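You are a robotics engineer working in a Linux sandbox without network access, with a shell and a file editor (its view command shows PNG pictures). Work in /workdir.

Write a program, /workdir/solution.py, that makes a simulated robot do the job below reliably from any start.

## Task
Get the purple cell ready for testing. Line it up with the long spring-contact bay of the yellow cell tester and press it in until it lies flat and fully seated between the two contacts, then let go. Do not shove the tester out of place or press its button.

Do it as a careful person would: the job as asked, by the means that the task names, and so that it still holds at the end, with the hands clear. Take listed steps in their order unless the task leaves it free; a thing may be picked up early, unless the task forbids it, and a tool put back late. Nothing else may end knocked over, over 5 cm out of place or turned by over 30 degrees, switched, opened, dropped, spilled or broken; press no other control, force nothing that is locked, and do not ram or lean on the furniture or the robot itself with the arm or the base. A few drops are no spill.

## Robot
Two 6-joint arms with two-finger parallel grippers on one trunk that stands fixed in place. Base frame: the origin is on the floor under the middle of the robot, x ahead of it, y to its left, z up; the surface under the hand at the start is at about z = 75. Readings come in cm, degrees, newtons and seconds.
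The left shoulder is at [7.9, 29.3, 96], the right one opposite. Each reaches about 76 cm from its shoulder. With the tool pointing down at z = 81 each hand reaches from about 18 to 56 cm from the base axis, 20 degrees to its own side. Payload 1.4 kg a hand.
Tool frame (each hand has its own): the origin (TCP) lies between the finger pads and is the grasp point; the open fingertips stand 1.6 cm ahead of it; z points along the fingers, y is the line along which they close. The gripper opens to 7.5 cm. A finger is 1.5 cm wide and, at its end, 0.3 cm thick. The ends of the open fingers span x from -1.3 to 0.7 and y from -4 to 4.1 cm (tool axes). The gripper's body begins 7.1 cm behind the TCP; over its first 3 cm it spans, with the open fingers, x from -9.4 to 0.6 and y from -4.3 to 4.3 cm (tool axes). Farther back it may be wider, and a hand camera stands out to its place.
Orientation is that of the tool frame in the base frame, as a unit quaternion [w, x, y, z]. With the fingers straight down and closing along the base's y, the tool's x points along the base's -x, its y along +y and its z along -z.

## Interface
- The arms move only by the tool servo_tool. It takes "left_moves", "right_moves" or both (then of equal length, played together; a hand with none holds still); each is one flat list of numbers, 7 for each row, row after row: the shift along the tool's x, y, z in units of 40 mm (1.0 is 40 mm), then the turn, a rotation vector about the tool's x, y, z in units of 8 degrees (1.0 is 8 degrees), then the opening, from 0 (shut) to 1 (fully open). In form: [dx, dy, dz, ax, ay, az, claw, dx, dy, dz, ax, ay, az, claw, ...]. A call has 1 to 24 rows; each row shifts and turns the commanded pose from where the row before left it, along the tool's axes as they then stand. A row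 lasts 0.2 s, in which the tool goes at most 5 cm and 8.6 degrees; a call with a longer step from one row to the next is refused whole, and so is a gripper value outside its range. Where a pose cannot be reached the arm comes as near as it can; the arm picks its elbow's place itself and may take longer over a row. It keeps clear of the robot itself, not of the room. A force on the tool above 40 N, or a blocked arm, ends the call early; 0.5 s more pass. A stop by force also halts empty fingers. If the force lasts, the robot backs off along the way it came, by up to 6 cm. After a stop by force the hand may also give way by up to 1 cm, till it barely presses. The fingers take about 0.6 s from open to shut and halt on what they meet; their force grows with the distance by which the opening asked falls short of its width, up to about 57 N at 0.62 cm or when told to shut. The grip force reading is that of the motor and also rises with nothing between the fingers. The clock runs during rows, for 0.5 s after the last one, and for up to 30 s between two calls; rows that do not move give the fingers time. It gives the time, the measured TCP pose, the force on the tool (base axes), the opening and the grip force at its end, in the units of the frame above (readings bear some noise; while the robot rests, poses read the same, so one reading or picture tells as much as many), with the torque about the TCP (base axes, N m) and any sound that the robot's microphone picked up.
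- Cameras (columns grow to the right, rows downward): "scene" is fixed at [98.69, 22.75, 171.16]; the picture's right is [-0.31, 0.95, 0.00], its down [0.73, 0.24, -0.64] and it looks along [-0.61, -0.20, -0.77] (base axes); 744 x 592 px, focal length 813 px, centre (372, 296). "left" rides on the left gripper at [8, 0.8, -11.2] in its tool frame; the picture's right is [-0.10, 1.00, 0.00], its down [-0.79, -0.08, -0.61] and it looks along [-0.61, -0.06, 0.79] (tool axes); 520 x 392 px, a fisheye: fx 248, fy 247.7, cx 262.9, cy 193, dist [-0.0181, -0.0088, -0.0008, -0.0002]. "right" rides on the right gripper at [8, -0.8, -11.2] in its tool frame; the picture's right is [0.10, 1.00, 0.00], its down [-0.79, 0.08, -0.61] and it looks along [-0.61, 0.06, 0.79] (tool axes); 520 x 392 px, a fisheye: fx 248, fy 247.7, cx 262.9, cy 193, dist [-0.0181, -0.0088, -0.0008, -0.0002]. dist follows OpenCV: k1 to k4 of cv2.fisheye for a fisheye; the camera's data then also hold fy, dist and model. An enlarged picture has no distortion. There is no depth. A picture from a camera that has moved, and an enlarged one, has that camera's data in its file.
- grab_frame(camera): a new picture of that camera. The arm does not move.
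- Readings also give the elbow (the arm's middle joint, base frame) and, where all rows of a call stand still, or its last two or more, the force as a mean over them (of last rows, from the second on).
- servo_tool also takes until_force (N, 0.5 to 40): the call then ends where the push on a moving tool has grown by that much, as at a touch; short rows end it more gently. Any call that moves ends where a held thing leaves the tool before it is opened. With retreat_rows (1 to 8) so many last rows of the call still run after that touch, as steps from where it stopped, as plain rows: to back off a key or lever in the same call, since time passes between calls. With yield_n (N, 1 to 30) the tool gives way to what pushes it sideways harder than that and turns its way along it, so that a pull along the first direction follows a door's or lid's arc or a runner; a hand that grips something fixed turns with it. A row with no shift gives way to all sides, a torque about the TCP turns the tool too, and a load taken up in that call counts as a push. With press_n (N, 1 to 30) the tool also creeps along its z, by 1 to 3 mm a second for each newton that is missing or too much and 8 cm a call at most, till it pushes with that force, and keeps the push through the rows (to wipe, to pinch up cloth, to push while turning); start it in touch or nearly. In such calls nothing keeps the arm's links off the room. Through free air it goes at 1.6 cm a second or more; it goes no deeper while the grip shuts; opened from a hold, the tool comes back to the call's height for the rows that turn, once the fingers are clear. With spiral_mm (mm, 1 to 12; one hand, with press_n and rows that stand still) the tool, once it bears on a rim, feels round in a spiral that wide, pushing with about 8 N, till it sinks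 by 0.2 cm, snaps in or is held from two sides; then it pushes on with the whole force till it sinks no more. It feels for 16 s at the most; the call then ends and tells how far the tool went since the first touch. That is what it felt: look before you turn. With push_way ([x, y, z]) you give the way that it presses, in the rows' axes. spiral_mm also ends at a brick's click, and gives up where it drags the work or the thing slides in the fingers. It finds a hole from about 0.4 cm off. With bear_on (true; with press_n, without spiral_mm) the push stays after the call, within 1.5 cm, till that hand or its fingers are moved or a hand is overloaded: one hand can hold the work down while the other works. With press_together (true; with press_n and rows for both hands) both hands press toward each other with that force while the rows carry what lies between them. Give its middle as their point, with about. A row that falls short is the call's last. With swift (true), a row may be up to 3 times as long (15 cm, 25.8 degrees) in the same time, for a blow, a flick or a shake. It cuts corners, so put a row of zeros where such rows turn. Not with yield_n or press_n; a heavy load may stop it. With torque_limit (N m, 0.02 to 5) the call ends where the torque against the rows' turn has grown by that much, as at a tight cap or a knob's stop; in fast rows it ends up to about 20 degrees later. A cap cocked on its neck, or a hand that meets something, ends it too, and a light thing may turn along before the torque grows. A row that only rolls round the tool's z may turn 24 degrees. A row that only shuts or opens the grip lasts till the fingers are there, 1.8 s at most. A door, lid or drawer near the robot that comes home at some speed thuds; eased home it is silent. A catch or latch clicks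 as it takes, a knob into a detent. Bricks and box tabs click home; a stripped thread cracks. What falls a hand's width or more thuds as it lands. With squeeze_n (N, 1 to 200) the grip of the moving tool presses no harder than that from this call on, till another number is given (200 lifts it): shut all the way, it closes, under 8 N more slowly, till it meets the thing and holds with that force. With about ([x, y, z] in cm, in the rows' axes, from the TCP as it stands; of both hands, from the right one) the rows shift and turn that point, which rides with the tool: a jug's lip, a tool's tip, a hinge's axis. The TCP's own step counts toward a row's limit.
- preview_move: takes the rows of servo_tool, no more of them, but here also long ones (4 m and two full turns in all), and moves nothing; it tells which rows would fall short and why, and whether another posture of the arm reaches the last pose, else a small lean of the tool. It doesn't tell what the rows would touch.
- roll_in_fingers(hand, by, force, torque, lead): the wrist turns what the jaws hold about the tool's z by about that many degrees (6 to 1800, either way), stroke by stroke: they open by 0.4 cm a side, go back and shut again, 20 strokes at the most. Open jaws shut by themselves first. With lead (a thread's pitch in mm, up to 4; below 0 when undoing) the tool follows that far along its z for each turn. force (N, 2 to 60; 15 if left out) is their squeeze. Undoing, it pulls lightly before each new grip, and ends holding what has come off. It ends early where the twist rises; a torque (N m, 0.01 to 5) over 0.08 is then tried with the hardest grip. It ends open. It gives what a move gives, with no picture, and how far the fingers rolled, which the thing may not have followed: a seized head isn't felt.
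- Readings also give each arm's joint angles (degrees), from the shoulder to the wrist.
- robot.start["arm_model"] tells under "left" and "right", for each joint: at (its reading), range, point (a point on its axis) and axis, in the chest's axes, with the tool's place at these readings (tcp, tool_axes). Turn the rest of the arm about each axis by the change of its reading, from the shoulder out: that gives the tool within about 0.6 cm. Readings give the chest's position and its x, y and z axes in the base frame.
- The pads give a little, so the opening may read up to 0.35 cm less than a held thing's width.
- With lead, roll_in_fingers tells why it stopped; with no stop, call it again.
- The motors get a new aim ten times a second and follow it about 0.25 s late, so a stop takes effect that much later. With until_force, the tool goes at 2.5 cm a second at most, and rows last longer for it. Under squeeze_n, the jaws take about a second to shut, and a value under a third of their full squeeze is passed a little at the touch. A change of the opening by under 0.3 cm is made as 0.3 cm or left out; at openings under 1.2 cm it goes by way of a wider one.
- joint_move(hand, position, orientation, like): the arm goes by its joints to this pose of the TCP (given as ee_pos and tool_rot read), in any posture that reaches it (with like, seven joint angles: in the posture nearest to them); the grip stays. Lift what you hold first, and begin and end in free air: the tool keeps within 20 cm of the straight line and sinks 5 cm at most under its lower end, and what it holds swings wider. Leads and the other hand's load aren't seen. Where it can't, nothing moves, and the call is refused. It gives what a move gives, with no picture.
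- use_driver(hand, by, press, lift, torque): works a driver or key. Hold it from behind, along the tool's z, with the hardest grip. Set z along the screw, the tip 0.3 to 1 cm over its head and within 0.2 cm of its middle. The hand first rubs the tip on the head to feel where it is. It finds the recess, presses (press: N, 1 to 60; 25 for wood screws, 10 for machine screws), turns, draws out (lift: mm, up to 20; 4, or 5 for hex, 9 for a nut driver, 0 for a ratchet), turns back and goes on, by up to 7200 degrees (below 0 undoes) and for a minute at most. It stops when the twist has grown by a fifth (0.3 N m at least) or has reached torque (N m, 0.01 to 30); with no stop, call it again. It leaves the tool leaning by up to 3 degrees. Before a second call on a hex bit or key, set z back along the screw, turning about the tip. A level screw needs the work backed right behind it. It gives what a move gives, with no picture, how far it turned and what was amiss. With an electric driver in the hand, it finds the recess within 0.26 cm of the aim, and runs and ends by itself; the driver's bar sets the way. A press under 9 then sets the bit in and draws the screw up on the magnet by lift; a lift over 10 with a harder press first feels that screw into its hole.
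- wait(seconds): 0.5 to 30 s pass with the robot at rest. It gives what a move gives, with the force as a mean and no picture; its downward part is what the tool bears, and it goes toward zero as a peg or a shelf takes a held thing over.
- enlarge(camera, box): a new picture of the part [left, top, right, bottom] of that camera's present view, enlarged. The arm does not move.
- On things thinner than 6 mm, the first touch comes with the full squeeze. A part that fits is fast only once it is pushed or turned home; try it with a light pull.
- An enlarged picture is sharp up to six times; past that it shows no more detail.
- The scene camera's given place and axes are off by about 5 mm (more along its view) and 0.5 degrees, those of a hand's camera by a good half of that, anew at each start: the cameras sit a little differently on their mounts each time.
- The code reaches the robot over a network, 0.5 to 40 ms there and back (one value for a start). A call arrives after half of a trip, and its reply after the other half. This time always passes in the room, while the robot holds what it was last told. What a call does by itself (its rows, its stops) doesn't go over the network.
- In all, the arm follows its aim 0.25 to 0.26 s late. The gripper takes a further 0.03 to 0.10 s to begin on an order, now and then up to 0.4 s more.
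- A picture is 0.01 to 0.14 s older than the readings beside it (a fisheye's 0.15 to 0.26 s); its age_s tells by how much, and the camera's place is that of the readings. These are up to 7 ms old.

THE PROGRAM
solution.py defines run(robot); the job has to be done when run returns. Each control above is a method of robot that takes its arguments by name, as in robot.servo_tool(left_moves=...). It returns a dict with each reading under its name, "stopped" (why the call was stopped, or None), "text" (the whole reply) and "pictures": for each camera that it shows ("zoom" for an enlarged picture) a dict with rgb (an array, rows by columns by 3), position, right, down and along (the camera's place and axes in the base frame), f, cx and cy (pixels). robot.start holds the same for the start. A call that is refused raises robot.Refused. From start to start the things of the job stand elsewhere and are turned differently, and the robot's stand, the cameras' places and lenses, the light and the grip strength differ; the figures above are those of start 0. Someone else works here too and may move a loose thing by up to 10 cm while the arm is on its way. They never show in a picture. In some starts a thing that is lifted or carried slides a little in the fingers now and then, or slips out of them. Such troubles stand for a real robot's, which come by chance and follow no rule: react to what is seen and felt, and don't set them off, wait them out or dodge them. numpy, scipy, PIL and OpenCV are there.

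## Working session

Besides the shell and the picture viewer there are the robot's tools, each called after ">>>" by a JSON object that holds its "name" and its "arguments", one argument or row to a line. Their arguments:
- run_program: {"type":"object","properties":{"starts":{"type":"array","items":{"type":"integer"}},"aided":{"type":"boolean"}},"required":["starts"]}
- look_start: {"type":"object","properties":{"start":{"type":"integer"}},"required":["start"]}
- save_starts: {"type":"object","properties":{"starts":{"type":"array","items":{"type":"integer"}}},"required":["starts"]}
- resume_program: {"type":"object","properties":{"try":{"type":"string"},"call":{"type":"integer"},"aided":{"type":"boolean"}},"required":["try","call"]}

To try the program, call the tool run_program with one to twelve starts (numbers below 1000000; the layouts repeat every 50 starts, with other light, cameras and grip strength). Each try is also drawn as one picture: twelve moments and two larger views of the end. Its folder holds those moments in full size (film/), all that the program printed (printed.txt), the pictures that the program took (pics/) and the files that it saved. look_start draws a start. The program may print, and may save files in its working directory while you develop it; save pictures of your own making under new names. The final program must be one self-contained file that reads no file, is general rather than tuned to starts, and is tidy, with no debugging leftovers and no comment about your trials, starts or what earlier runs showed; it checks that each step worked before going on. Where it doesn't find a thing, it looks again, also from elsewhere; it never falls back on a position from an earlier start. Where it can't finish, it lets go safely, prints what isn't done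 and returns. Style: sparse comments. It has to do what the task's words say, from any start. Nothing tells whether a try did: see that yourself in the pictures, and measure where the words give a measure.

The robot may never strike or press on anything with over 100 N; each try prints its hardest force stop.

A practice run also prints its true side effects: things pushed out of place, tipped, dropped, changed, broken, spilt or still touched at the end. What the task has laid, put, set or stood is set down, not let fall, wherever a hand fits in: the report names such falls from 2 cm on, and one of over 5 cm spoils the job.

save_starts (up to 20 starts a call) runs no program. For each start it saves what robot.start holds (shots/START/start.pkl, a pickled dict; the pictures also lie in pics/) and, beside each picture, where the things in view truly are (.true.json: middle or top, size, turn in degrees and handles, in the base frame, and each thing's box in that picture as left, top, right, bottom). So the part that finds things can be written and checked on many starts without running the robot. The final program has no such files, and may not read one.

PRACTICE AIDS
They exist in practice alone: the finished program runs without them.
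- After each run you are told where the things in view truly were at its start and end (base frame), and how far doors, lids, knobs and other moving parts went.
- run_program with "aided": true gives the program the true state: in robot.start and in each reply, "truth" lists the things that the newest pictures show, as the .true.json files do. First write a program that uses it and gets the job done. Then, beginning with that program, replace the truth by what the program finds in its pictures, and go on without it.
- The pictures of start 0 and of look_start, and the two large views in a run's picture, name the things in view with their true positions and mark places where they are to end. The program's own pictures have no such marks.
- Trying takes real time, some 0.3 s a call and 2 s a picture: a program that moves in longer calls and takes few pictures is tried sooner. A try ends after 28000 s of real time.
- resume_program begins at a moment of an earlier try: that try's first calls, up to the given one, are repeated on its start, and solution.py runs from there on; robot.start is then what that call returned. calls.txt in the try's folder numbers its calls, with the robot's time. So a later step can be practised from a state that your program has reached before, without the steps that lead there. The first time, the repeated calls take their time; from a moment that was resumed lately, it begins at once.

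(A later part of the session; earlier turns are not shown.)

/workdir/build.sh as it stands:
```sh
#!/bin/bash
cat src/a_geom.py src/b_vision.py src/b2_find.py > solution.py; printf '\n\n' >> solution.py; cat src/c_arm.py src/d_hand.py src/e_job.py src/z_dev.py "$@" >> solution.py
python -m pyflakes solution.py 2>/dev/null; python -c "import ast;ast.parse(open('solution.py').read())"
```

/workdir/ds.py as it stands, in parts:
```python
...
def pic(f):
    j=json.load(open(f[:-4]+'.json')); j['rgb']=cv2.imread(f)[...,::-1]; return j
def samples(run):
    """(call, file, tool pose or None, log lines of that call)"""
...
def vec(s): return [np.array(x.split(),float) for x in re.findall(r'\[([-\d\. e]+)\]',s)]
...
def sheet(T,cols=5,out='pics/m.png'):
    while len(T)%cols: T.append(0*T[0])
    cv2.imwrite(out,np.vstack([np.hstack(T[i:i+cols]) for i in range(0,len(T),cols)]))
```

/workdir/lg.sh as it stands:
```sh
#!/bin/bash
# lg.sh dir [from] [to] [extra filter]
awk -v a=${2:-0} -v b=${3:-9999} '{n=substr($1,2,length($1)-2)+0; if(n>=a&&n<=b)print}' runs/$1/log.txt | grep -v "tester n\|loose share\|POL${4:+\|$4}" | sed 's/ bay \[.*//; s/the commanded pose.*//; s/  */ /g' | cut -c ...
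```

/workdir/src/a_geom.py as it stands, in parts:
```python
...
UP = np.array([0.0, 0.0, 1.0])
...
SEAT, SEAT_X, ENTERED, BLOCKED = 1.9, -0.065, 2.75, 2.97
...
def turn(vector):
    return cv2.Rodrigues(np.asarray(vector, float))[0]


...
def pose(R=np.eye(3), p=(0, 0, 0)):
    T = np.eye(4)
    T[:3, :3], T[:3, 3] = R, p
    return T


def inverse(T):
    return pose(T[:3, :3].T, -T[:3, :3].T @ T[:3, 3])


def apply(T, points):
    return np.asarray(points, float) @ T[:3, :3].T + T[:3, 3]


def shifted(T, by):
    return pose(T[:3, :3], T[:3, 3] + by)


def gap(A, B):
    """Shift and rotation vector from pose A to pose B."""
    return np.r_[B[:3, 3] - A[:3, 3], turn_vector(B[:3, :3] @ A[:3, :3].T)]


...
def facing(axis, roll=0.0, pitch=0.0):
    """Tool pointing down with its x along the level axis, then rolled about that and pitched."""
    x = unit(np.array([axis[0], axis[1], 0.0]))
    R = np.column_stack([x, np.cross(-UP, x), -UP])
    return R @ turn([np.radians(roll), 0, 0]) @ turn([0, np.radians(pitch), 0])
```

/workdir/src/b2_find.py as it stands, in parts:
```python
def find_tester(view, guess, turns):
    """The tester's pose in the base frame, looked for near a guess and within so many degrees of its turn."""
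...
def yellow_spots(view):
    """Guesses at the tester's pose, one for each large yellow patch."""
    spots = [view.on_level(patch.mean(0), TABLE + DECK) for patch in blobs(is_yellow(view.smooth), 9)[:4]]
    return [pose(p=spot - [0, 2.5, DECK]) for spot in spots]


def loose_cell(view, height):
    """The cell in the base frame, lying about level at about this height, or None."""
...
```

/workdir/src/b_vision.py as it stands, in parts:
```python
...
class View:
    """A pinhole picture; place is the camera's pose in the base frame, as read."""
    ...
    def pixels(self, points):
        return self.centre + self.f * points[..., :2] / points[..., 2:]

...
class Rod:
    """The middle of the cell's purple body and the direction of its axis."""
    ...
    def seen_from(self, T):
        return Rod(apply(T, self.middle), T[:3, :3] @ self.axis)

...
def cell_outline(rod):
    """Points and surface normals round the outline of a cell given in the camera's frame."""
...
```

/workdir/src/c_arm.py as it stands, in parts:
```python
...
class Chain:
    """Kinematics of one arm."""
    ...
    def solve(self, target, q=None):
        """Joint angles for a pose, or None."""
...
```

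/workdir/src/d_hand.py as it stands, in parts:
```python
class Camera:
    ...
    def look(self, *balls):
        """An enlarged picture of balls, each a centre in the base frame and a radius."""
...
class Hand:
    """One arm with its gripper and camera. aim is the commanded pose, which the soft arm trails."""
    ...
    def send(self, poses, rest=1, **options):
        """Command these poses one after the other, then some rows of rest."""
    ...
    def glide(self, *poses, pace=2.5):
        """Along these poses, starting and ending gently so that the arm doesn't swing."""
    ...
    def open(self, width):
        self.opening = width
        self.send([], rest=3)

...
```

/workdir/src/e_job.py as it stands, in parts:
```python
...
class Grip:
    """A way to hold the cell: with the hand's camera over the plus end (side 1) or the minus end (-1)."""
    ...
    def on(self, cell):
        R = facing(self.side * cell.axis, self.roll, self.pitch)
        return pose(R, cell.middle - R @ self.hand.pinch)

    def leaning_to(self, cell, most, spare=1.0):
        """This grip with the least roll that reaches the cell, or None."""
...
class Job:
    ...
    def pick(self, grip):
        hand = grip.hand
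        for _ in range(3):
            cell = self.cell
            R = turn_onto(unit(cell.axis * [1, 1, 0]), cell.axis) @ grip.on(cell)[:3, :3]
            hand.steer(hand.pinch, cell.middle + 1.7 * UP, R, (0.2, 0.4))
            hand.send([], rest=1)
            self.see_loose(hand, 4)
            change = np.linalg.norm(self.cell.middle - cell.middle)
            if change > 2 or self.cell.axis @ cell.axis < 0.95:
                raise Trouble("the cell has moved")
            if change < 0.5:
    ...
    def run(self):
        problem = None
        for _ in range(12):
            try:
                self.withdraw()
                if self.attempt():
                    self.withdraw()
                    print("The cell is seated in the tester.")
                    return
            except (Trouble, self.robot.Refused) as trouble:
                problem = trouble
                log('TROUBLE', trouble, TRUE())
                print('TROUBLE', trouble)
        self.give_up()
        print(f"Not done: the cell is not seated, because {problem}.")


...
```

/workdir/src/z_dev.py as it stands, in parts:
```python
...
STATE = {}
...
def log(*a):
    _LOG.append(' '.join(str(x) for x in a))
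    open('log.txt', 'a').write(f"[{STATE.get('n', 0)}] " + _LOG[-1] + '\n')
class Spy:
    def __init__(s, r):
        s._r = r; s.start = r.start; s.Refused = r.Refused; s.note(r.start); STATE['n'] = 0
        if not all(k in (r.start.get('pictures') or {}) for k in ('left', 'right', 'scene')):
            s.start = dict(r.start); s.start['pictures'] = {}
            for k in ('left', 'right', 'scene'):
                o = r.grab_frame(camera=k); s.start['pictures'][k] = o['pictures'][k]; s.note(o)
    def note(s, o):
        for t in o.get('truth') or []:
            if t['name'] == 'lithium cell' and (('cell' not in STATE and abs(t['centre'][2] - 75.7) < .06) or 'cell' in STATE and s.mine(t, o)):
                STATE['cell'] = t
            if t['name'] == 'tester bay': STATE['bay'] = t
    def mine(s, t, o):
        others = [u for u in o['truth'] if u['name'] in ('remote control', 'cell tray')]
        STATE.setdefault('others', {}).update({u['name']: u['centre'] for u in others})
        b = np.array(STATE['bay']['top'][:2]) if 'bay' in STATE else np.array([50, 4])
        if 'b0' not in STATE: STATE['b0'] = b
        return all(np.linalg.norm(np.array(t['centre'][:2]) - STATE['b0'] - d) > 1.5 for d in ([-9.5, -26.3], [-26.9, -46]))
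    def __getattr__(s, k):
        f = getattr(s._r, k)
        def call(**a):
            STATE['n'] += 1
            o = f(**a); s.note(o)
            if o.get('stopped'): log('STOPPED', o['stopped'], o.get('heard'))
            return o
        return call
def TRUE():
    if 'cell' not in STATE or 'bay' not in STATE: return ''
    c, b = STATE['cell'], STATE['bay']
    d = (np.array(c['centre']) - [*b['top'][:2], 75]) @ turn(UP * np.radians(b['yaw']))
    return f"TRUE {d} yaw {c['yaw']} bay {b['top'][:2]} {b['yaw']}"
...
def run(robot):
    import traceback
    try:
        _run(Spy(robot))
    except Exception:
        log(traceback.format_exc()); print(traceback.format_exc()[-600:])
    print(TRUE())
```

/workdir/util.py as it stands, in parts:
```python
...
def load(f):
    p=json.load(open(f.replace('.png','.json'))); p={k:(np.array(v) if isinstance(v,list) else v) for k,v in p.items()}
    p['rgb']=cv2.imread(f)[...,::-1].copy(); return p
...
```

>>> {"name": "resume_program", "arguments": {
  "try": "020_start27",
  "call": 56
}}

```text
start 27: the program ran to its end; ended at 87 s after 32 calls; force stops 1, the hardest at 40 N; side effects: none; picture: runs/022_start27/film.png
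truly, at the start (base frame, cm): lithium cell middle [41.6, -14.8, 75.7], turned 146.0 degrees; tester bay top [55.9, 0.6, 76.2], turned 45.0 degrees; right pad reverse key middle [45.5, -29.2, 77.5], slid to -0.0 (shut 0.0, open 0.2); right pad outer key middle [45.7, -31.1, 77.5], slid to -0.0 (shut 0.0, open 0.2); right pad inner key middle [47.3, -29.2, 77.5], slid to -0.0 (shut 0.0, open 0.2); right pad forward key middle [47.6, -31.0, 77.5], slid to -0.0 (shut 0.0, open 0.2); remote control lid middle [48.1, -26.9, 77.0], turned to -0.0 degrees (shut 0.0, open 125.0); lithium cell middle [46.5, -25.7, 75.9], turned -129.0 degrees; left pad reverse key middle [49.7, -24.1, 77.5], slid to -0.0 (shut 0.0, open 0.2); left pad inner key middle [49.7, -26.0, 77.5], slid to -0.0 (shut 0.0, open 0.2); remote control middle [48.2, -27.1, 76.0], turned -129.0 degrees; left pad forward key middle [51.7, -25.8, 77.5], slid to -0.0 (shut 0.0, open 0.2); left pad outer key middle [51.6, -23.9, 77.5], slid to -0.0 (shut 0.0, open 0.2); near small motor flag middle [46.6, -34.9, 75.8], turned to -0.0 degrees (shut 0.0, open 360.0); near small motor middle [47.0, -35.2, 75.8], turned 53.0 degrees; near gear motor middle [46.0, -37.0, 75.5], turned 71.0 degrees
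truly, at the end (base frame, cm): lithium cell middle [31.9, -17.0, 75.7], turned -134.0 degrees; tester bay top [55.9, 0.6, 76.2], turned 45.0 degrees; lithium cell middle [46.5, -25.7, 75.9], turned -129.0 degrees; left pad reverse key middle [49.7, -24.1, 77.5], slid to -0.0 (shut 0.0, open 0.2); remote control lid middle [48.1, -26.9, 77.0], turned to -0.0 degrees (shut 0.0, open 125.0); right pad reverse key middle [45.5, -29.2, 77.5], slid to -0.0 (shut 0.0, open 0.2); left pad inner key middle [49.7, -26.0, 77.5], slid to -0.0 (shut 0.0, open 0.2); left pad outer key middle [51.6, -23.9, 77.5], slid to -0.0 (shut 0.0, open 0.2); remote control middle [48.2, -27.1, 76.0], turned -129.0 degrees; right pad inner key middle [47.3, -29.2, 77.5], slid to -0.0 (shut 0.0, open 0.2); lithium cell middle [29.0, -45.3, 76.1], turned -134.0 degrees; left pad forward key middle [51.7, -25.8, 77.5], slid to -0.0 (shut 0.0, open 0.2); right pad outer key middle [45.7, -31.1, 77.5], slid to -0.0 (shut 0.0, open 0.2); cell tester middle [54.1, 2.5, 76.2], turned 45.0 degrees; right pad forward key middle [47.6, -31.0, 77.5], slid to -0.0 (shut 0.0, open 0.2); cell tray middle [30.8, -47.0, 75.7], turned -135.0 degrees
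truly, parts that move: right pad reverse key slides from 0 (shut) to 2 (open) mm: -0 at the start, -0 to -0 on the way, -0 at the end; right pad outer key slides from 0 (shut) to 2 (open) mm: -0 at the start, -0 to -0 on the way, -0 at the end; right pad inner key slides from 0 (shut) to 2 (open) mm: -0 at the start, -0 to -0 on the way, -0 at the end; right pad forward key slides from 0 (shut) to 2 (open) mm: -0 at the start, -0 to -0 on the way, -0 at the end; remote control lid turns from 0 (shut) to 125 (open) degrees: -0 at the start, -0 to -0 on the way, -0 at the end; left pad reverse key slides from 0 (shut) to 2 (open) mm: -0 at the start, -0 to -0 on the way, -0 at the end; left pad inner key slides from 0 (shut) to 2 (open) mm: -0 at the start, -0 to -0 on the way, -0 at the end; left pad forward key slides from 0 (shut) to 2 (open) mm: -0 at the start, -0 to -0 on the way, -0 at the end
```

```bash
cd /workdir; ./lg.sh 022_start27 | head -20
```

```text
[3] jump [ 28.49 -17.71 74.44] [ 0.68 0.73 -0.05] tool [ 33.98 -14.89 84.17] [53.5 52. 62.3 55.2 90.3 99.7]
[5] wait [ 30.31 -19.74 77.12] [ 0.68 0.73 -0.04] tool [ 34.02 -14.92 84.19] [53.4 52. 62.3 55.1 90.3 99.7]
[7] wait [ 31.03 -20.5 78.31] [ 0.68 0.73 -0.05] tool [ 33.88 -14.76 83.96] [53.4 51.9 62.7 55. 90.3 99.7]
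[10] move -3 [ 31.02 -20.44 78.62] [ 0.68 0.73 -0.05] tool [ 32.4 -12.39 84.5 ] [53.2 43.9 76.1 49.2 90.3 99.5]
[12] wait [ 31.03 -20.44 78.62] [ 0.68 0.73 -0.05] tool [ 32.4 -12.38 84.5 ] [53.2 43.9 76.1 49.2 90.3 99.5]
[14] wait [ 31.03 -20.44 78.61] [ 0.68 0.73 -0.05] tool [ 32.4 -12.38 84.5 ] [53.2 43.9 76.1 49.2 90.3 99.5]
[17] move 3 [ 30.88 -20.7 78.25] [ 0.69 0.73 -0.06] tool [ 34.18 -14.83 85.49] [53.2 49.4 64.2 53.9 90.3 99.4]
[19] wait [ 30.88 -20.7 78.24] [ 0.69 0.73 -0.06] tool [ 34.18 -14.84 85.49] [53.2 49.4 64.2 53.9 90.3 99.4]
[21] wait [ 30.88 -20.7 78.25] [ 0.69 0.73 -0.06] tool [ 34.18 -14.84 85.49] [53.2 49.4 64.2 53.9 90.3 99.4]
[24] move -3 [ 30.99 -20.44 78.63] [ 0.68 0.73 -0.05] tool [ 32.28 -12.27 84.54] [53.2 43.4 77. 48.7 90.3 99.5]
[26] wait [ 30.99 -20.44 78.63] [ 0.68 0.73 -0.05] tool [ 32.28 -12.26 84.54] [53.2 43.4 77. 48.7 90.3 99.5]
[28] wait [ 30.99 -20.44 78.63] [ 0.68 0.73 -0.05] tool [ 32.28 -12.26 84.54] [53.2 43.4 77. 48.7 90.3 99.5]
```

```bash
cd /workdir; python - <<'E'
p='src/z_dev.py'; s=open(p).read()
s=s.replace("""            if o.get('stopped'): log(""","""            if k in ('servo_tool', 'joint_move'):
                n = a.get('hand') or ('left' if 'left_moves' in a else 'right'); h = HANDS.get(n)
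                if h is not None:
                    old = h.reading; h.reading = o; g = gap(h.tool, h.aim)
                    open('trace.txt', 'a').write(f"[{STATE['n']}] {n[0]} t {o['t']} aim {h.aim[:3,3]} gap {g[:3]} {np.degrees(g[3:])} q {np.degrees(h.joints)} F {o[n + '_ft_force']} w {h.width} {o.get('heard') or ''}\\n"); h.reading = old
            if o.get('stopped'): log(""")
s=s.replace("class Spy:","HANDS = {}\n_init = Hand.__init__\ndef _new(s, r, n): _init(s, r, n); HANDS[n] = s\nHand.__init__ = _new\nclass Spy:")
s=s.replace("    print(TRUE())","    print(TRUE())\nimport builtins\ndef print(*a): builtins.print(' '.join(map(str, a))[:110])")
open(p,'w').write(s)
E
sed -i 's/for _ in range(12):/for _ in range(3):/' src/e_job.py; ./build.sh; sed -i 's/for _ in range(3):\n            try/XX/' src/e_job.py; python - <<'E'
p='/workdir/src/e_job.py'; s=open(p).read()
s=s.replace("for _ in range(3):\n            try:","for _ in range(12):\n            try:"); open(p,'w').write(s)
E
```

```text
(no output)
```

>>> {"name": "run_program", "arguments": {
  "starts": [27],
  "aided": true
}}

```text
start 27: the program ran to its end; ended at 181 s after 143 calls; force stops 0; side effects: none; picture: runs/023_start27/film.png
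truly, at the start (base frame, cm): lithium cell middle [41.6, -14.8, 75.7], turned 146.0 degrees; tester bay top [55.9, 0.6, 76.2], turned 45.0 degrees; right pad reverse key middle [45.5, -29.2, 77.5], slid to -0.0 (shut 0.0, open 0.2); right pad outer key middle [45.7, -31.1, 77.5], slid to -0.0 (shut 0.0, open 0.2); right pad inner key middle [47.3, -29.2, 77.5], slid to -0.0 (shut 0.0, open 0.2); right pad forward key middle [47.6, -31.0, 77.5], slid to -0.0 (shut 0.0, open 0.2); remote control lid middle [48.1, -26.9, 77.0], turned to -0.0 degrees (shut 0.0, open 125.0); lithium cell middle [46.5, -25.7, 75.9], turned -129.0 degrees; left pad reverse key middle [49.7, -24.1, 77.5], slid to -0.0 (shut 0.0, open 0.2); left pad inner key middle [49.7, -26.0, 77.5], slid to -0.0 (shut 0.0, open 0.2); remote control middle [48.2, -27.1, 76.0], turned -129.0 degrees; left pad forward key middle [51.7, -25.8, 77.5], slid to -0.0 (shut 0.0, open 0.2); left pad outer key middle [51.6, -23.9, 77.5], slid to -0.0 (shut 0.0, open 0.2); near small motor flag middle [46.6, -34.9, 75.8], turned to -0.0 degrees (shut 0.0, open 360.0); near small motor middle [47.0, -35.2, 75.8], turned 53.0 degrees; near gear motor middle [46.0, -37.0, 75.5], turned 71.0 degrees
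truly, at the end (base frame, cm): lithium cell middle [51.8, 3.5, 76.9], turned 44.0 degrees; tester bay top [51.8, 3.5, 76.2], turned 44.0 degrees; test button middle [51.5, 6.7, 76.5], slid to -0.0 (shut 0.0, open 0.2); cell tester middle [50.0, 5.4, 76.2], turned 44.0 degrees; craft stick middle [65.4, -11.0, 75.1], turned -132.0 degrees; craft stick middle [67.8, -9.5, 75.1], turned -125.0 degrees; craft stick middle [71.1, -5.2, 75.1], turned -127.0 degrees; craft stick middle [70.2, -8.1, 75.1], turned -132.0 degrees; lithium cell middle [29.0, -45.3, 76.1], turned -134.0 degrees; cell tray middle [30.8, -47.0, 75.7], turned -135.0 degrees; spare motor middle [19.4, -49.2, 75.8], turned -75.0 degrees; left pad outer key middle [51.6, -23.9, 77.5], slid to -0.0 (shut 0.0, open 0.2); left pad reverse key middle [49.7, -24.1, 77.5], slid to -0.0 (shut 0.0, open 0.2); right pad outer key middle [45.7, -31.1, 77.5], slid to -0.0 (shut 0.0, open 0.2); right pad reverse key middle [45.5, -29.2, 77.5], slid to -0.0 (shut 0.0, open 0.2); cardboard plate middle [80.6, 2.8, 75.1], turned -131.0 degrees
truly, parts that move: right pad reverse key slides from 0 (shut) to 2 (open) mm: -0 at the start, -0 to -0 on the way, -0 at the end; right pad outer key slides from 0 (shut) to 2 (open) mm: -0 at the start, -0 to -0 on the way, -0 at the end; right pad inner key slides from 0 (shut) to 2 (open) mm: -0 at the start, -0 to -0 on the way, -0 at the end; right pad forward key slides from 0 (shut) to 2 (open) mm: -0 at the start, -0 to -0 on the way, -0 at the end; remote control lid turns from 0 (shut) to 125 (open) degrees: -0 at the start, -0 to -0 on the way, -0 at the end; left pad reverse key slides from 0 (shut) to 2 (open) mm: -0 at the start, -0 to -0 on the way, -0 at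 the end; left pad inner key slides from 0 (shut) to 2 (open) mm: -0 at the start, -0 to -0 on the way, -0 at the end; left pad forward key slides from 0 (shut) to 2 (open) mm: -0 at the start, -0 to -0 on the way, -0 at the end
The cell is seated in the tester.
TRUE [0.  0.  1.9] yaw 44.0 bay [51.8, 3.5] 44.0
```

```bash
cd /workdir; awk '{n=substr($1,2,length($1)-2)+0; if(n>=43)print}' runs/023_start27/trace.txt | sed 's/  */ /g' | head -12;  ./lg.sh 023_start27 46 60 | head -8 | cut -c1-120
```

```text
[46] r t 54.0 aim [ 32.53 -12.66 89.48] gap [ 7.22 21.98 -8.56] [-0.52 0.9 45.02] q [-11. -6.9 111. 75.6 90.2 -10.7] F [2.5, 0.3, 0.4] w 3.49 
[47] l t 58.3 aim [36.28 12.34 91.6 ] gap [ 0.08 -0.14 -0.26] [0.17 0.28 0.15] q [24.6 23.6 90. 66.1 90. 50.3] F [-4.8, 2.9, -0.5] w 3.0 
[48] l t 63.3 aim [ 32.22 -10.24 83.75] gap [-0.14 -0.07 -0.63] [0.48 0.33 0.01] q [51.5 50. 64.1 65.2 90. 96.9] F [-2.2, 2.8, 0.5] w 3.0 
[50] l t 66.5 aim [ 33.38 -15.2 81.43] gap [-1.7 1.92 -0.97] [5.32 3.89 0.12] q [53.8 68. 35. 70.4 90. 99.8] F [-9.2, 14.6, -2.2] w 3.0 
[52] l t 68.9 aim [ 33.37 -15.18 83.03] gap [-2.96 3.74 -1.19] [9.59 7.07 0.19] q [53.9 68.4 31.1 68.6 90. 99.8] F [-7.3, 11.4, -3.7] w 3.0 
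[53] l t 71.8 aim [ 33.32 -15.21 87.36] gap [-0.14 0.01 0.28] [ 0.13 -0.09 0.17] q [ 54.4 54.3 50.8 67.1 91.3 100.3] F [5.4, -7.5, 1.6] w 3.0 
[55] l t 75.4 aim [ 32.15 -14.49 79.63] gap [-0.14 -0.21 0.37] [-0.44 -0.49 0.01] q [ 55. 54.9 67.7 50.3 91.4 101.2] F [3.3, -3.9, -0.9] w 3.0 
[57] l t 76.9 aim [ 32.59 -14.96 80.81] gap [ 0.27 -0.39 1.1 ] [-1.22 -0.57 -0.14] q [ 54. 54.2 68.6 48.8 87.9 100.8] F [1.3, -0.9, -1.7] w 3.0 
[58] l t 78.0 aim [ 33.04 -15.04 81.31] gap [ 0.26 -0.15 0.87] [-1.31 -0.47 -0.28] q [ 53.7 53.9 67.7 49.1 87.8 100.6] F [-1.6, 1.5, -1.0] w 3.0 
[59] l t 79.0 aim [ 33.04 -14.81 81.32] gap [ 0.07 -0.05 0.8 ] [-0.76 -0.25 -0.16] q [53.3 53.9 67.7 49. 87.3 99.9] F [3.1, -5.0, -1.1] w 3.0 
[60] l t 79.9 aim [ 32.97 -14.63 81.27] gap [ 0.2 -0.19 0.83] [-0.85 -0.66 0.15] q [53.4 53.8 67.6 50. 87.7 99.9] F [-0.6, 0.4, -1.7] w 3.0 
[61] l t 80.8 aim [ 32.91 -14.89 81.3 ] gap [-0.01 -0.18 0.79] [-0.66 -0.3 0.07] q [ 53.4 53.8 67.6 49.3 87.6 100.2] F [2.0, -3.4, -0.8] w 3.0 
[49] cell [ 33.59 -14.99 77.58] [-0.69 -0.72 0.08] 7.5
[51] cell [ 34.72 -16.89 79.32] [-0.69 -0.72 0.08] 7.7
[51] plan left 1 8 0 None
[54] cell [ 32.46 -14.37 75.79] [-0.69 -0.72 0.06] 1.8
[56] cell [ 33.05 -14.6 77.46] [-0.69 -0.72 0.07] 3.3
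```

```bash
cd /workdir; cat > /tmp/x.py <<'E'

def _run(robot):
    j = Job(robot); h = j.hands[0]; h.opening = 3.0
    h.aim = pose(facing([-0.7, -0.71]), [32.22, -10.24, 83.75])
    def see(tag):
        v = h.camera.look((np.array([34,-13,77.]), 8)); r = loose_cell(v, 77); log(tag, r and r.middle, r and r.axis, 'gap', gap(h.tool, h.aim)[:3], np.degrees(h.joints), 'ik', np.degrees(h.chain.solve(h.aim)), h.reading['left_ft_force'])
    see('start')
    for k in range(2): h.send([], rest=5); see(' wait')
    for k in range(4):
        h.glide(shifted(h.aim, [0.3, -1.25, -0.55])); see('step')
        log(h.reading['text'][:150].replace('\n', ' '))
    for k in range(2): h.send([], rest=5); see(' wait')
    log(h.reading['left_elbow'], robot.start['right_elbow'], robot.start['right_ee_pos'])
E
./build.sh /tmp/x.py
```

```text
(no output)
```

>>> {"name": "resume_program", "arguments": {
  "try": "023_start27",
  "call": 49
}}

```text
start 27: the program ran to its end; ended at 78 s after 20 calls; force stops 0; side effects: none; picture: runs/024_start27/film.png
truly, at the start (base frame, cm): lithium cell middle [41.6, -14.8, 75.7], turned 146.0 degrees; tester bay top [55.9, 0.6, 76.2], turned 45.0 degrees; right pad reverse key middle [45.5, -29.2, 77.5], slid to -0.0 (shut 0.0, open 0.2); right pad outer key middle [45.7, -31.1, 77.5], slid to -0.0 (shut 0.0, open 0.2); right pad inner key middle [47.3, -29.2, 77.5], slid to -0.0 (shut 0.0, open 0.2); right pad forward key middle [47.6, -31.0, 77.5], slid to -0.0 (shut 0.0, open 0.2); remote control lid middle [48.1, -26.9, 77.0], turned to -0.0 degrees (shut 0.0, open 125.0); lithium cell middle [46.5, -25.7, 75.9], turned -129.0 degrees; left pad reverse key middle [49.7, -24.1, 77.5], slid to -0.0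 (shut 0.0, open 0.2); left pad inner key middle [49.7, -26.0, 77.5], slid to -0.0 (shut 0.0, open 0.2); remote control middle [48.2, -27.1, 76.0], turned -129.0 degrees; left pad forward key middle [51.7, -25.8, 77.5], slid to -0.0 (shut 0.0, open 0.2); left pad outer key middle [51.6, -23.9, 77.5], slid to -0.0 (shut 0.0, open 0.2); near small motor flag middle [46.6, -34.9, 75.8], turned to -0.0 degrees (shut 0.0, open 360.0); near small motor middle [47.0, -35.2, 75.8], turned 53.0 degrees; near gear motor middle [46.0, -37.0, 75.5], turned 71.0 degrees
truly, at the end (base frame, cm): lithium cell middle [34.6, -11.5, 75.7], turned -134.0 degrees; tester bay top [55.9, 0.6, 76.2], turned 45.0 degrees; lithium cell middle [46.5, -25.7, 75.9], turned -129.0 degrees; left pad reverse key middle [49.7, -24.1, 77.5], slid to -0.0 (shut 0.0, open 0.2); remote control lid middle [48.1, -26.9, 77.0], turned to -0.0 degrees (shut 0.0, open 125.0); right pad reverse key middle [45.5, -29.2, 77.5], slid to -0.0 (shut 0.0, open 0.2); remote control middle [48.2, -27.1, 76.0], turned -129.0 degrees; left pad inner key middle [49.7, -26.0, 77.5], slid to -0.0 (shut 0.0, open 0.2); left pad outer key middle [51.6, -23.9, 77.5], slid to -0.0 (shut 0.0, open 0.2); right pad inner key middle [47.3, -29.2, 77.5], slid to -0.0 (shut 0.0, open 0.2); left pad forward key middle [51.7, -25.8, 77.5], slid to -0.0 (shut 0.0, open 0.2); right pad outer key middle [45.7, -31.1, 77.5], slid to -0.0 (shut 0.0, open 0.2); right pad forward key middle [47.6, -31.0, 77.5], slid to -0.0 (shut 0.0, open 0.2); near small motor flag middle [46.6, -34.9, 75.8], turned to -0.0 degrees (shut 0.0, open 360.0); near small motor middle [47.0, -35.2, 75.8], turned 53.0 degrees; lithium cell middle [29.0,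 -45.3, 76.1], turned -134.0 degrees
truly, parts that move: right pad reverse key slides from 0 (shut) to 2 (open) mm: -0 at the start, -0 to -0 on the way, -0 at the end; right pad outer key slides from 0 (shut) to 2 (open) mm: -0 at the start, -0 to -0 on the way, -0 at the end; right pad inner key slides from 0 (shut) to 2 (open) mm: -0 at the start, -0 to -0 on the way, -0 at the end; right pad forward key slides from 0 (shut) to 2 (open) mm: -0 at the start, -0 to -0 on the way, -0 at the end; remote control lid turns from 0 (shut) to 125 (open) degrees: -0 at the start, -0 to -0 on the way, -0 at the end; left pad reverse key slides from 0 (shut) to 2 (open) mm: -0 at the start, -0 to -0 on the way, -0 at the end; left pad inner key slides from 0 (shut) to 2 (open) mm: -0 at the start, -0 to -0 on the way, -0 at the end; left pad forward key slides from 0 (shut) to 2 (open) mm: -0 at the start, -0 to -0 on the way, -0 at the end
```

```bash
cd /workdir; grep -v "loose" runs/024_start27/log.txt | sed 's/  */ /g' | cut -c1-220; grep "shut" runs/023_start27/log.txt | cut -c1-150
```

```text
[1] start [ 33.59 -14.99 77.55] [ 0.69 0.72 -0.08] gap [-0.14 -0.08 -0.63] [51.5 50. 64.1 65.2 90. 96.9] ik [51.68 51.07 63.69 65.24 90. 97.09] [-1.7, 2.5, 0.9]
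[3] wait [ 33.59 -14.99 77.55] [ 0.69 0.72 -0.08] gap [-0.13 -0.07 -0.62] [51.5 50. 64.1 65.2 90. 96.9] ik [51.68 51.07 63.69 65.24 90. 97.09] [-2.1, 3.7, 0.7]
[5] wait [ 33.6 -15. 77.52] [ 0.69 0.72 -0.08] gap [-0.13 -0.07 -0.61] [51.5 50.1 64.1 65.2 90. 96.9] ik [51.68 51.07 63.69 65.24 90. 97.09] [-1.0, 3.5, -0.2]
[7] step [ 33.45 -14.96 77.41] [ 0.69 0.72 -0.07] gap [-0.24 -0.14 -0.34] [52. 53.7 59.3 66.2 90. 97.5] ik [52.32 54.76 58.14 67.1 90. 97.73] [-3.6, 5.3, 0.9]
[7] t: 69.1 left_ee_pos: [32.76, -11.35, 83.54] left_tool_rot: [0.002, -0.387, 0.922, -0.007] left_ft_force: [-3.6, 5.3, 0.9] left_mean force: [-4.34, 6.3
[9] step [ 33.47 -15.04 77.29] [ 0.69 0.72 -0.07] gap [-0.27 -0.03 -0.47] [52.7 58.1 52.2 69. 90. 98.1] ik [52.93 58.85 51.7 69.45 90. 98.34] [-3.8, 6.3, -0.5]
[9] t: 71.0 left_ee_pos: [33.09, -12.71, 83.12] left_tool_rot: [0.002, -0.386, 0.922, -0.007] left_ft_force: [-3.8, 6.3, -0.5] left_mean force: [-5.42, 7.
[11] step [ 33.51 -15.17 77.18] [ 0.69 0.72 -0.06] gap [-0.23 -0.08 -0.33] [53.3 62.5 45.2 71.6 90. 98.7] ik [53.51 63.58 43.87 72.55 90. 98.92] [-4.5, 6.7, 0.2]
[11] t: 73.0 left_ee_pos: [33.35, -13.91, 82.43] left_tool_rot: [0.001, -0.386, 0.922, -0.006] left_ft_force: [-4.5, 6.7, 0.2] left_mean force: [-5.24, 7.7
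[13] step [ 34.09 -16.24 78.12] [ 0.69 0.72 -0.08] gap [-1.59 1.89 -0.79] [53.9 68.2 34.9 70.4 90. 99.4] ik [54.06 69.86 32.8 77.34 90. 99.47] [-10.2, 13.6, -1.8]
[13] t: 74.9 left_ee_pos: [35.01, -17.13, 82.34] left_tool_rot: [0.012, -0.386, 0.921, -0.055] left_ft_force: [-10.2, 13.6, -1.8] left_mean force: [-8.15, 
[15] wait [ 33.69 -15.83 77.25] [ 0.69 0.72 -0.07] gap [-1.7 2.06 -1. ] [53.9 68.2 34.5 70.4 90. 99.4] ik [54.06 69.86 32.8 77.34 90. 99.47] [-8.9, 11.9, -2.5]
[17] wait [ 33.7 -15.84 77.25] [ 0.69 0.72 -0.07] gap [-1.7 2.07 -0.99] [53.9 68.2 34.4 70.4 90. 99.4] ik [54.06 69.86 32.8 77.34 90. 99.47] [-8.0, 11.5, -2.4]
[17] [21.59, 8.61, 105.79] [4.8, -29.81, 122.2] [25.27, -34.63, 98.02]
[22] shut 1.3 [ 0.26  0.14 -0.23] TRUE [-20.65  -0.71   0.7 ] yaw 147.0 bay [55.9, 0.6] 45.0
[77] shut 1.3 [-0.08  0.09 -0.36] TRUE [-23.55   6.43   0.7 ] yaw -134.0 bay [55.9, 0.6] 45.0
```

```bash
cd /workdir; ./build.sh; cat > /tmp/a.py <<'E'
exec(open('/workdir/ds.py').read())
d=pickle.load(open('shots/27/start.pkl','rb')); c=Chain(d,'left'); print(np.degrees(c.limits).T, c.points)
for z in (77,80,84):
    for roll in (0,10,20,30):
        o=[]
        for r in (48,50,52,54,56,58,60,62,64):
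            out=np.array([.707,-.707,0]); R=facing([.707,.707],0); R=turn(np.cross(out,UP)*np.radians(roll))@R
            q=c.solve(pose(R,c.points[0]*[1,1,0]+r*out+z*UP)); o.append('  - ' if q is None else f'{np.degrees(q[2]):4.0f}')
        print(z,roll,*o)
class R: pass
r=R(); r.start=d; j=Job(r)
for bay in ([59.5,4.2],[55.9,.6],[52.4,-3],[52.4,4.2]):
    j.tester=pose(turn(UP*np.pi/4),[*bay,75])
    for side in(1,-1):
        g=Grip(j.hands[0],side,0).leaning_to(j.mouth,44); print(bay,side,g and (g.roll,np.degrees(c.solve(g.on(j.mouth))),np.degrees(c.solve(shifted(g.on(j.mouth),1.5*UP)))[2]))
E
python /tmp/a.py
```

```text
[[-148.  -88.    2.  -88.    2. -118.]
 [ 173.  118.  175.   88.  178.  118.]] [[  5.99  30.    91.91]
 [  7.4
77 0   65   54   38   -    -    -    -    -    - 
77 10   84   76   66   55   41   -    -    -    - 
77 20   98   92   84   76   67   56   42   -    - 
77 30  111  104   98   91   84   76   67   56   41
80 0   63   52   34   -    -    -    -    -    - 
80 10   82   74   64   53   37   -    -    -    - 
80 20   97   90   83   75   66   54   39   -    - 
80 30  110  104   97   90   83   75   66   54   39
84 0   59   45   18   -    -    -    -    -    - 
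84 10   78   70   60   47   26   -    -    -    - 
84 20   94   87   80   71   62   50   31   -    - 
84 30  107  101   95   88   81   72   63   51   33
[59.5, 4.2] 1 (np.int64(-20), array([  27.86,   62.7 ,   55.07,   43.05,   84.22, -106.16]), np.float64(53.807
[59.5, 4.2] -1 (np.int64(24), array([19.2 , 69.04, 43.89, 45.22, 79.81, 66.18]), np.float64(42.26632104954926)
[55.9, 0.6] 1 (np.int64(-16), array([  33.59,   63.32,   52.65,   48.33,   86.87, -100.98]), np.float64(51.212
[55.9, 0.6] -1 (np.int64(20), array([24.67, 66.3 , 47.95, 46.9 , 83.18, 70.8 ]), np.float64(46.36525086736846)
[52.4, -3] 1 (np.int64(-12), array([ 39.21,  66.67,  45.12,  56.27,  88.8 , -95.66]), np.float64(43.1652310224
[52.4, -3] -1 (np.int64(16), array([30.23, 66.29, 46.81, 51.4 , 85.97, 75.78]), np.float64(45.04822655779592))
[52.4, 4.2] 1 (np.int64(-4), array([  33.2 ,   63.22,   50.77,   62.09,   89.18, -101.77]), np.float64(48.9666
[52.4, 4.2] -1 (np.int64(8), array([24.04, 65.95, 45.83, 60.74, 87.15, 69.23]), np.float64(43.834342131774946)
```

```bash
cd /workdir; ./lg.sh 020_start10 0 130 "down\|cell \[" | sed 's/lead.*TRUE/TRUE/' | head -75
```

```text
[2] tester [46.3 5.18 75. ] [ 0.71 0.7 -0. ]
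[3] plan left -1 0 0 None
[24] shut 1.29 [ 0.18 -0.02 -0.39] TRUE [-10.75 1.27 0.7 ] yaw -56.0
[25] held [-0.13 0.15 0.62] [-1. 0.01 0. ] 0.58 1.29
[29] held [-0.15 0.15 0.65] [-1. 0.01 0.01] 0.48 1.29
[29] carry -1.0 0 -0.7063209472151651 TRUE [-10.68 1.34 4.5 ] yaw -56.0
[32] held [-0.15 0.19 0.8 ] [-1. 0.01 -0.01] 0.43 1.29
[32] at [1.58 0.07 4.93] [-0. 1.9 -1.98] TRUE [1.48 0.07 5.1 ] yaw 47.0
[34] held [-0.15 0.18 0.79] [-1. 0.01 -0.02] 0.49 1.29
[34] at [0.9 0.01 5.02] [-0. 1.43 -1.26] TRUE [0.71 0. 5.2 ] yaw 46.0
[36] held [-0.15 0.2 0.83] [-1. 0.01 -0.03] 0.51 1.29
[36] at [-0.05 -0.01 5.04] [-0. -0.03 -0.39] TRUE [-0.14 -0. 5.3 ] yaw 45.0
[38] held [-0.15 0.2 0.83] [-1. 0.01 -0.03] 0.51 1.29
[38] at [0.01 0.02 4.19] [-0. 0.28 0.1 ] TRUE [-0.14 -0. 4.4 ] yaw 45.0
[40] held [-0.15 0.18 0.82] [-1. 0.01 -0.04] 0.53 1.29
[40] at [-0.09 0.29 3.36] [0. 0.21 0.53] TRUE [-0.28 0.28 3.6 ] yaw 45.0
[42] held [-0.15 0.19 0.8 ] [-1. 0.01 -0.03] 0.49 1.29
[42] at [-0.08 0.07 3.33] [ 0. -0.02 0.24] TRUE [-0.21 0.07 3.5 ] yaw 45.0
[44] held [-0.15 0.22 0.79] [-1. 0.01 -0.02] 0.51 1.29
[44] at [ 0.05 -0.1 3.31] [-0. -0.06 0.2 ] TRUE [-0.07 -0.07 3.5 ] yaw 45.0
[46] held [-0.15 0.17 0.8 ] [-1. 0.01 -0.03] 0.39 1.29
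[46] at [-0.03 0.16 3.02] [-0. 0.52 -0.13] TRUE [-0.14 0.14 3.2 ] yaw 45.0
[48] held [-0.15 0.19 0.81] [-1. 0.01 -0.03] 0.47 1.29
[48] at [ 0.05 -0.06 2.96] [ 0. 0.55 -0.14] TRUE [-0.07 -0.07 3.2 ] yaw 45.0
[50] held [-0.15 0.2 0.77] [-1. 0.01 -0.02] 0.45 1.29
[50] at [ 0.03 -0.03 2.72] [ 0. 0.08 -0.06] TRUE [-0.07 -0.07 2.9 ] yaw 45.0
[52] held [-0.15 0.2 0.78] [-1. 0.01 -0.02] 0.46 1.29
[52] at [ 0.04 -0.04 2.69] [-0. -0.04 -0.05] TRUE [-0.07 -0.07 2.9 ] yaw 45.0
[54] held [-0.15 0.19 0.81] [-1. 0.01 -0.03] 0.46 1.29
[54] at [ 0.05 -0.04 2.66] [ 0. 0.33 -0.07] TRUE [-0.07 -0.07 2.9 ] yaw 45.0
[60] free [ 0.02 -0.04 2.39] [ 0.98 0.03 -0.18] 0.74
[60] on tester [-0.01 -0.04 2.45] [ 0.98 0.03 -0.19] 0.74 TRUE [0. 0. 2.5] yaw 47.0
[60] TROUBLE the cell does not lie between the contacts TRUE [0. 0. 2.5] yaw 47.0
[63] tester [46.3 5.17 75. ] [ 0.71 0.7 -0. ]
[64] plan left 1 0 0 None
[68] free [-0.39 -0.1 2.14] [ 1. 0.05 -0.05] 0.59
[68] on tester [-0.11 -0.05 2.45] [ 0.99 0.04 -0.13] 0.55 TRUE [0. 0. 2.5] yaw 47.0
[70] free [-0.16 -0.03 2.38] [ 0.99 0.03 -0.16] 0.72
[70] on tester [-0.12 -0.03 2.45] [ 0.99 0.03 -0.15] 0.71 TRUE [0. 0. 2.5] yaw 47.0
[71] free [-0.16 -0.03 2.38] [ 0.99 0.03 -0.16] 0.72
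[71] on tester [-0.12 -0.03 2.45] [ 0.99 0.03 -0.14] 0.72 TRUE [0. 0. 2.5] yaw 47.0
[75] astride [-0.07 -0.04 0.81] 0.99 TRUE [0. 0. 2.5] yaw 47.0
[76] touch [0.06 0.1 0.14] [-0.14 1.03 0.19 -0.39 -0.68 -0.26] 1.8 TRUE [0. 0. 2.4] yaw 46.0
[77] pushed [-0.09 0.19 -0.23] [-0.14 4.09 3.45 -0.77 -3.43 -0.08] 14.82 0.86 TRUE [0. 0. 2.4] yaw 46.0
[82] free [-0.13 0.02 2.25] [ 0.96 0.02 -0.29] 0.85
[82] on tester [-0.12 0.02 2.26] [ 0.96 0.02 -0.28] 0.84 TRUE [0. 0. 2.4] yaw 46.0
[82] TROUBLE the cell does not lie between the contacts TRUE [0. 0. 2.4] yaw 46.0
[85] tester [46.3 5.16 75. ] [ 0.71 0.7 -0. ]
[86] plan left 1 0 0 None
[88] free [-0.25 -0.03 2.07] [ 0.94 0.01 -0.35] 0.72
[88] on tester [-0.25 -0.03 2.07] [ 0.94 0.01 -0.35] 0.72 TRUE [0. 0. 2.4] yaw 46.0
[90] free [-0.28 0.03 2.06] [ 0.93 0.03 -0.37] 0.78
[90] on tester [-0.28 0.03 2.06] [ 0.93 0.03 -0.37] 0.78 TRUE [0. 0. 2.4] yaw 46.0
[97] free [0.04 0.01 2.41] [ 0.97 0.02 -0.26] 0.42
[97] on tester [-0.06 0.01 2.41] [ 0.97 0.02 -0.23] 0.45 TRUE [0. 0. 2.4] yaw 46.0
[101] free [-0.05 0.01 2.39] [ 0.97 0.02 -0.24] 0.46
[101] on tester [-0.05 0.01 2.72] [ 1. 0.02 -0.04] 0.59 TRUE [0. 0. 2.4] yaw 46.0
[104] free [-0.31 0.02 2.23] [ 0.99 0.01 -0.14] 0.69
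[104] on tester [-0.12 0.01 2.4 ] [ 0.98 0.02 -0.18] 0.68 TRUE [0. 0. 2.4] yaw 46.0
[111] shut 1.29 [-0.03 0.04 0.31] TRUE [0. 0. 2.4] yaw 47.0
[112] held [-0.45 0.22 1.08] [0.99 0.01 0.14] 0.41 1.29
[116] held [-0.59 0.22 1.17] [0.99 0.01 0.1 ] 0.43 1.29
[116] carry 1.0 0 5.829780034307877 TRUE [ 0.07 -0.21 5.1 ] yaw 46.0
[118] held [-0.59 0.22 1.14] [1. 0.01 0.1 ] 0.45 1.29
[118] at [0.1 0.11 4.75] [ 0. -0.22 0.81] TRUE [0.35 0.07 5. ] yaw 45.0
[120] held [-0.59 0.21 1.16] [0.99 0.01 0.11] 0.46 1.29
[120] at [0.03 0.14 4.01] [-0. -0.78 0.03] TRUE [0.35 0.07 4.3 ] yaw 46.0
[122] held [-0.58 0.19 1.07] [1. 0.01 0.09] 0.45 1.29
[122] at [-0.04 0.04 3.54] [0. 1.07 0.08] TRUE [ 0.28 -0. 3.7 ] yaw 46.0
[124] held [-0.6 0.21 1.2 ] [0.99 0.01 0.12] 0.42 1.29
[124] at [-0.06 0.02 3.02] [ 0. -0.6 0.1] TRUE [ 0.28 -0. 3.3 ] yaw 46.0
[126] held [-0.59 0.23 1.15] [0.99 0.01 0.12] 0.42 1.29
[126] at [-0.07 0.01 3.02] [-0. -0.25 0.09] TRUE [ 0.28 -0. 3.3 ] yaw 46.0
[128] held [-0.59 0.23 1.14] [0.99 0.01 0.12] 0.42 1.29
[128] at [-0.06 0.01 3.02] [-0. -0.38 0.06] TRUE [ 0.28 -0. 3.3 ] yaw 46.0
```

```bash
cd /workdir; ./lg.sh 020_start36 70 160 "down\|cell \[\|held" | sed 's/lead.*TRUE/TRUE/' | head -42; ./lg.sh 020_start23 60 160 "down\|cell \[\|held" | sed 's/lead.*TRUE/TRUE/' | tail -12
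```

```text
[70] carry 1.0 -16 -3.644754277943321 TRUE [-20.58 6.29 4.6 ] yaw 51.0
[72] at [-0.82 -0.15 5.11] [-0. 4.37 0.2 ] TRUE [-0.85 -0.14 5.1 ] yaw 45.0
[74] at [ 0.18 -0.11 5.21] [-0. 0.48 -0.29] TRUE [ 0.21 -0.07 5.2 ] yaw 45.0
[76] at [ 0.06 -0.06 4.59] [ 0. 0.27 -0.01] TRUE [ 0.07 -0.07 4.6 ] yaw 45.0
[78] at [-0.03 0.14 3.58] [-0. -0.52 -0.1 ] TRUE [-0. 0.14 3.6 ] yaw 45.0
[80] at [-0.03 0.19 2.94] [ 0. -0.97 0.2 ] TRUE [-0.07 0.21 2.9 ] yaw 45.0
[82] at [ 0.03 -0.03 2.64] [ 0. -7.51 2.3 ] TRUE [ 0.07 -0.07 2.7 ] yaw 43.0
[84] at [ 0. -0.06 2.57] [ 0. -8.99 2.76] TRUE [ 0.07 -0.07 2.6 ] yaw 43.0
[90] free [ 0.04 -0.02 2.56] [ 0.99 -0.04 -0.16] 0.44
[90] on tester [-0.12 0.01 2.68] [1. 0. 0.] 0.61 TRUE [0. 0. 2.5] yaw 42.0
[95] astride [0.11 0.16 0.28] 0.82 TRUE [0. 0. 2.5] yaw 42.0
[96] touch [ 0.03 0.03 -0.26] [ 0.1 1.12 -0.44 0.01 0.1 0.46] 1.5 TRUE [0. 0. 2.5] yaw 42.0
[97] pushed [-0.04 0.25 -0.78] [0.09 3.3 6.23 3.68 0.02 0.78] 13.43 0.84 TRUE [0. 0. 2.5] yaw 46.0
[102] on tester [-0.64 -0.17 2.08] [ 1. 0.05 -0.01] 0.57 TRUE [0. 0. 2.4] yaw 45.0
[102] TROUBLE the cell does not lie between the contacts TRUE [0. 0. 2.4] yaw 45.0
[105] tester [56.49 0.57 75. ] [ 0.72 0.69 -0. ]
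[106] plan left 1 -16 0 None
[108] free [-0.14 -0.1 2.17] [ 0.96 -0.01 -0.27] 1.0
[108] on tester [-0.14 -0.1 2.17] [ 0.96 -0.01 -0.27] 1.0 TRUE [0. 0. 2.4] yaw 45.0
[110] free [-0.12 -0.05 2.41] [ 1. 0.03 -0.08] 0.71
[110] on tester [-0.11 -0.04 2.49] [ 1. 0.04 -0.04] 0.72 TRUE [0. 0. 2.4] yaw 45.0
[111] free [-0.22 -0.07 2.37] [ 1. 0.05 -0.02] 0.69
[111] on tester [-0.14 -0.03 2.5 ] [ 1. 0.05 -0. ] 0.7 TRUE [0. 0. 2.4] yaw 45.0
[116] astride [0.03 0.1 0.77] 1.01 TRUE [0. 0. 2.4] yaw 45.0
[117] touch [ 0.01 0.07 -0.17] [ 0.06 1.23 -0.75 0.14 -0.22 0.06] 1.1 TRUE [0. 0. 2.4] yaw 45.0
[118] pushed [-0.09 0.23 -0.6 ] [ 0.05 3.07 6.7 3.63 -2.21 0.94] 13.65 0.9 TRUE [0. 0. 2.4] yaw 46.0
[123] free [-0.19 -0.08 2.26] [ 1. 0.04 -0.05] 0.64
[123] on tester [-0.14 -0.05 2.39] [ 1. 0.05 -0.02] 0.62 TRUE [0. 0. 2.4] yaw 46.0
[126] astride [0. 0.2 0.25] 0.98 TRUE [0. 0. 2.4] yaw 46.0
[127] touch [ 0.03 -0.02 -0.1 ] [ 0.1 0.78 -0.1 -0.42 -0.31 0.19] 0.7 TRUE [0. 0. 2.4] yaw 46.0
[128] pushed [-0.17 0.25 -1.11] [ 0.16 3.51 8.59 7.39 -2.95 1.67] 18.47 snap 0.86 TRUE [ 0. -0.14 1.8 ] yaw 44.0
[133] free [-0.24 0. 1.92] [0.99 0.03 0.14] 0.71
[133] on tester [-0.24 0. 1.92] [0.99 0.03 0.14] 0.71 TRUE [0. 0. 1.9] yaw 44.0
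[137] astride [-0.02 0.19 0.31] 0.96 TRUE [0. 0. 1.9] yaw 44.0
[138] touch [-0.01 0.11 -0.3 ] [-0.27 0.73 0.07 -0.39 -0.58 -0.23] 1.7 TRUE [0. 0. 1.9] yaw 44.0
[139] STOPPED stopped in row 16 (left hand): the arm was blocked (hand on something outside); 
[139] TROUBLE the left arm did not finish a move (stopped in row 16 (left hand): the arm was blocked (hand on something outside); 
[144] tester [56.53 0.52 75. ] [0.72 0.69 0. ]
[145] plan left 1 -16 0 None
[147] free [-0.23 -0.04 1.81] [0.99 0.02 0.15] 0.72
[147] on tester [-0.05 -0.02 1.9 ] [ 1. -0.01 0.02] 0.7 TRUE [0. 0. 1.9] yaw 44.0
[149] free [ 0. -0.01 1.96] [ 1. -0.01 0.01] 0.53
[111] at [ 0.2 -0.15 4.04] [0. 0.41 0.27] TRUE [ 0.14 -0.14 4. ] yaw 45.0
[113] at [0.06 0.11 3.35] [ 0. -0.22 0.14] TRUE [-0.07 0.07 3.3 ] yaw 45.0
[115] at [0.01 0.09 3.06] [ 0. -0.49 0.19] TRUE [-0.07 0.07 3. ] yaw 45.0
[117] at [ 0.05 -0.01 3.01] [-0. -0.21 0.39] TRUE [-0.07 -0.07 3. ] yaw 45.0
[119] at [0.06 0.05 2.57] [-0. -0.14 0.12] TRUE [-0.07 0.07 2.5 ] yaw 45.0
[125] free [-0.12 0. 2.38] [ 1. -0. -0.05] 0.67
[125] on tester [-0.09 0.01 2.42] [ 1. -0. -0.04] 0.66 TRUE [0. 0. 2.5] yaw 45.0
[131] astride [0.05 0.14 0.34] 0.99 TRUE [0. 0. 2.5] yaw 45.0
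[132] touch [ 0.02 0.05 -0.16] [ 0.11 1.52 -1.35 0.62 0.14 0.29] 0.9 TRUE [ 0. -0.14 2.3 ] yaw 45.0
[133] pushed [-0.16 0.45 -1.19] [ 0.05 3.31 5.28 5.68 -0.69 1.24] 12.22 snap 0.89 TRUE [0. 0. 1.9] yaw 45.0
[138] free [-0.35 -0.02 1.69] [0.99 0.03 0.11] 0.75
[138] on tester [-0.35 -0.02 1.69] [0.99 0.03 0.11] 0.75 TRUE [0. 0. 1.9] yaw 45.0
```

```bash
cd /workdir; cat > /tmp/a.py <<'E'
exec(open('/workdir/ds.py').read())
T=[]
for run,cs in (('runs/020_start23',(125,138)),('runs/020_start36',(90,108,110,123,133,147)),('runs/020_start10',(68,88))):
  for c,f,ls in samples(run):
    if c in cs:
        v=View(pic(f)); Tt=find_tester(v,yellow_spots(v)[0],180)
        l=[l for l in ls if l.startswith('on tester')][0]; m,a,t=vec(l)[:3]
        tz=t[2]; tilt={('6',90):.22,('6',108):-.22,('6',110):-.22,('6',123):-.22,('0',68):-.2,('0',88):-.22}.get((run[-1],c),0)
        rods=[Rod(m,a).seen_from(Tt),Rod([SEAT_X+t[0],0,tz],[1,0,tilt]).seen_from(Tt)]
        p=v.pixels(apply(inverse(v.place),rods[1].middle)).astype(int); k=int(v.f/5)
        im=np.clip(v.rgb*1.5,0,255).astype(np.uint8)[...,::-1].copy(); S=3; im=cv2.resize(im,None,fx=S,fy=S,interpolation=cv2.INTER_CUBIC)
        for rod,col in zip(rods,((0,0,255),(0,255,0))):
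            for q in v.pixels(cell_outline(rod.seen_from(inverse(v.place)))[0])[::2]: cv2.circle(im,tuple(int((x+.5)*S) for x in q),2,col,-1)
        im=cv2.getRectSubPix(im,(int(k*S*1.1),int(k*S*2)),(float(p[0]*S),float(p[1]*S))); im=cv2.resize(im,(330,600),interpolation=cv2.INTER_AREA); cv2.putText(im,f'{run[-2:]} {c}',(3,18),0,.6,(0,255,0),1); T.append(im)
sheet(T,5)
E
python /tmp/a.py
```

```text
(no output)
```

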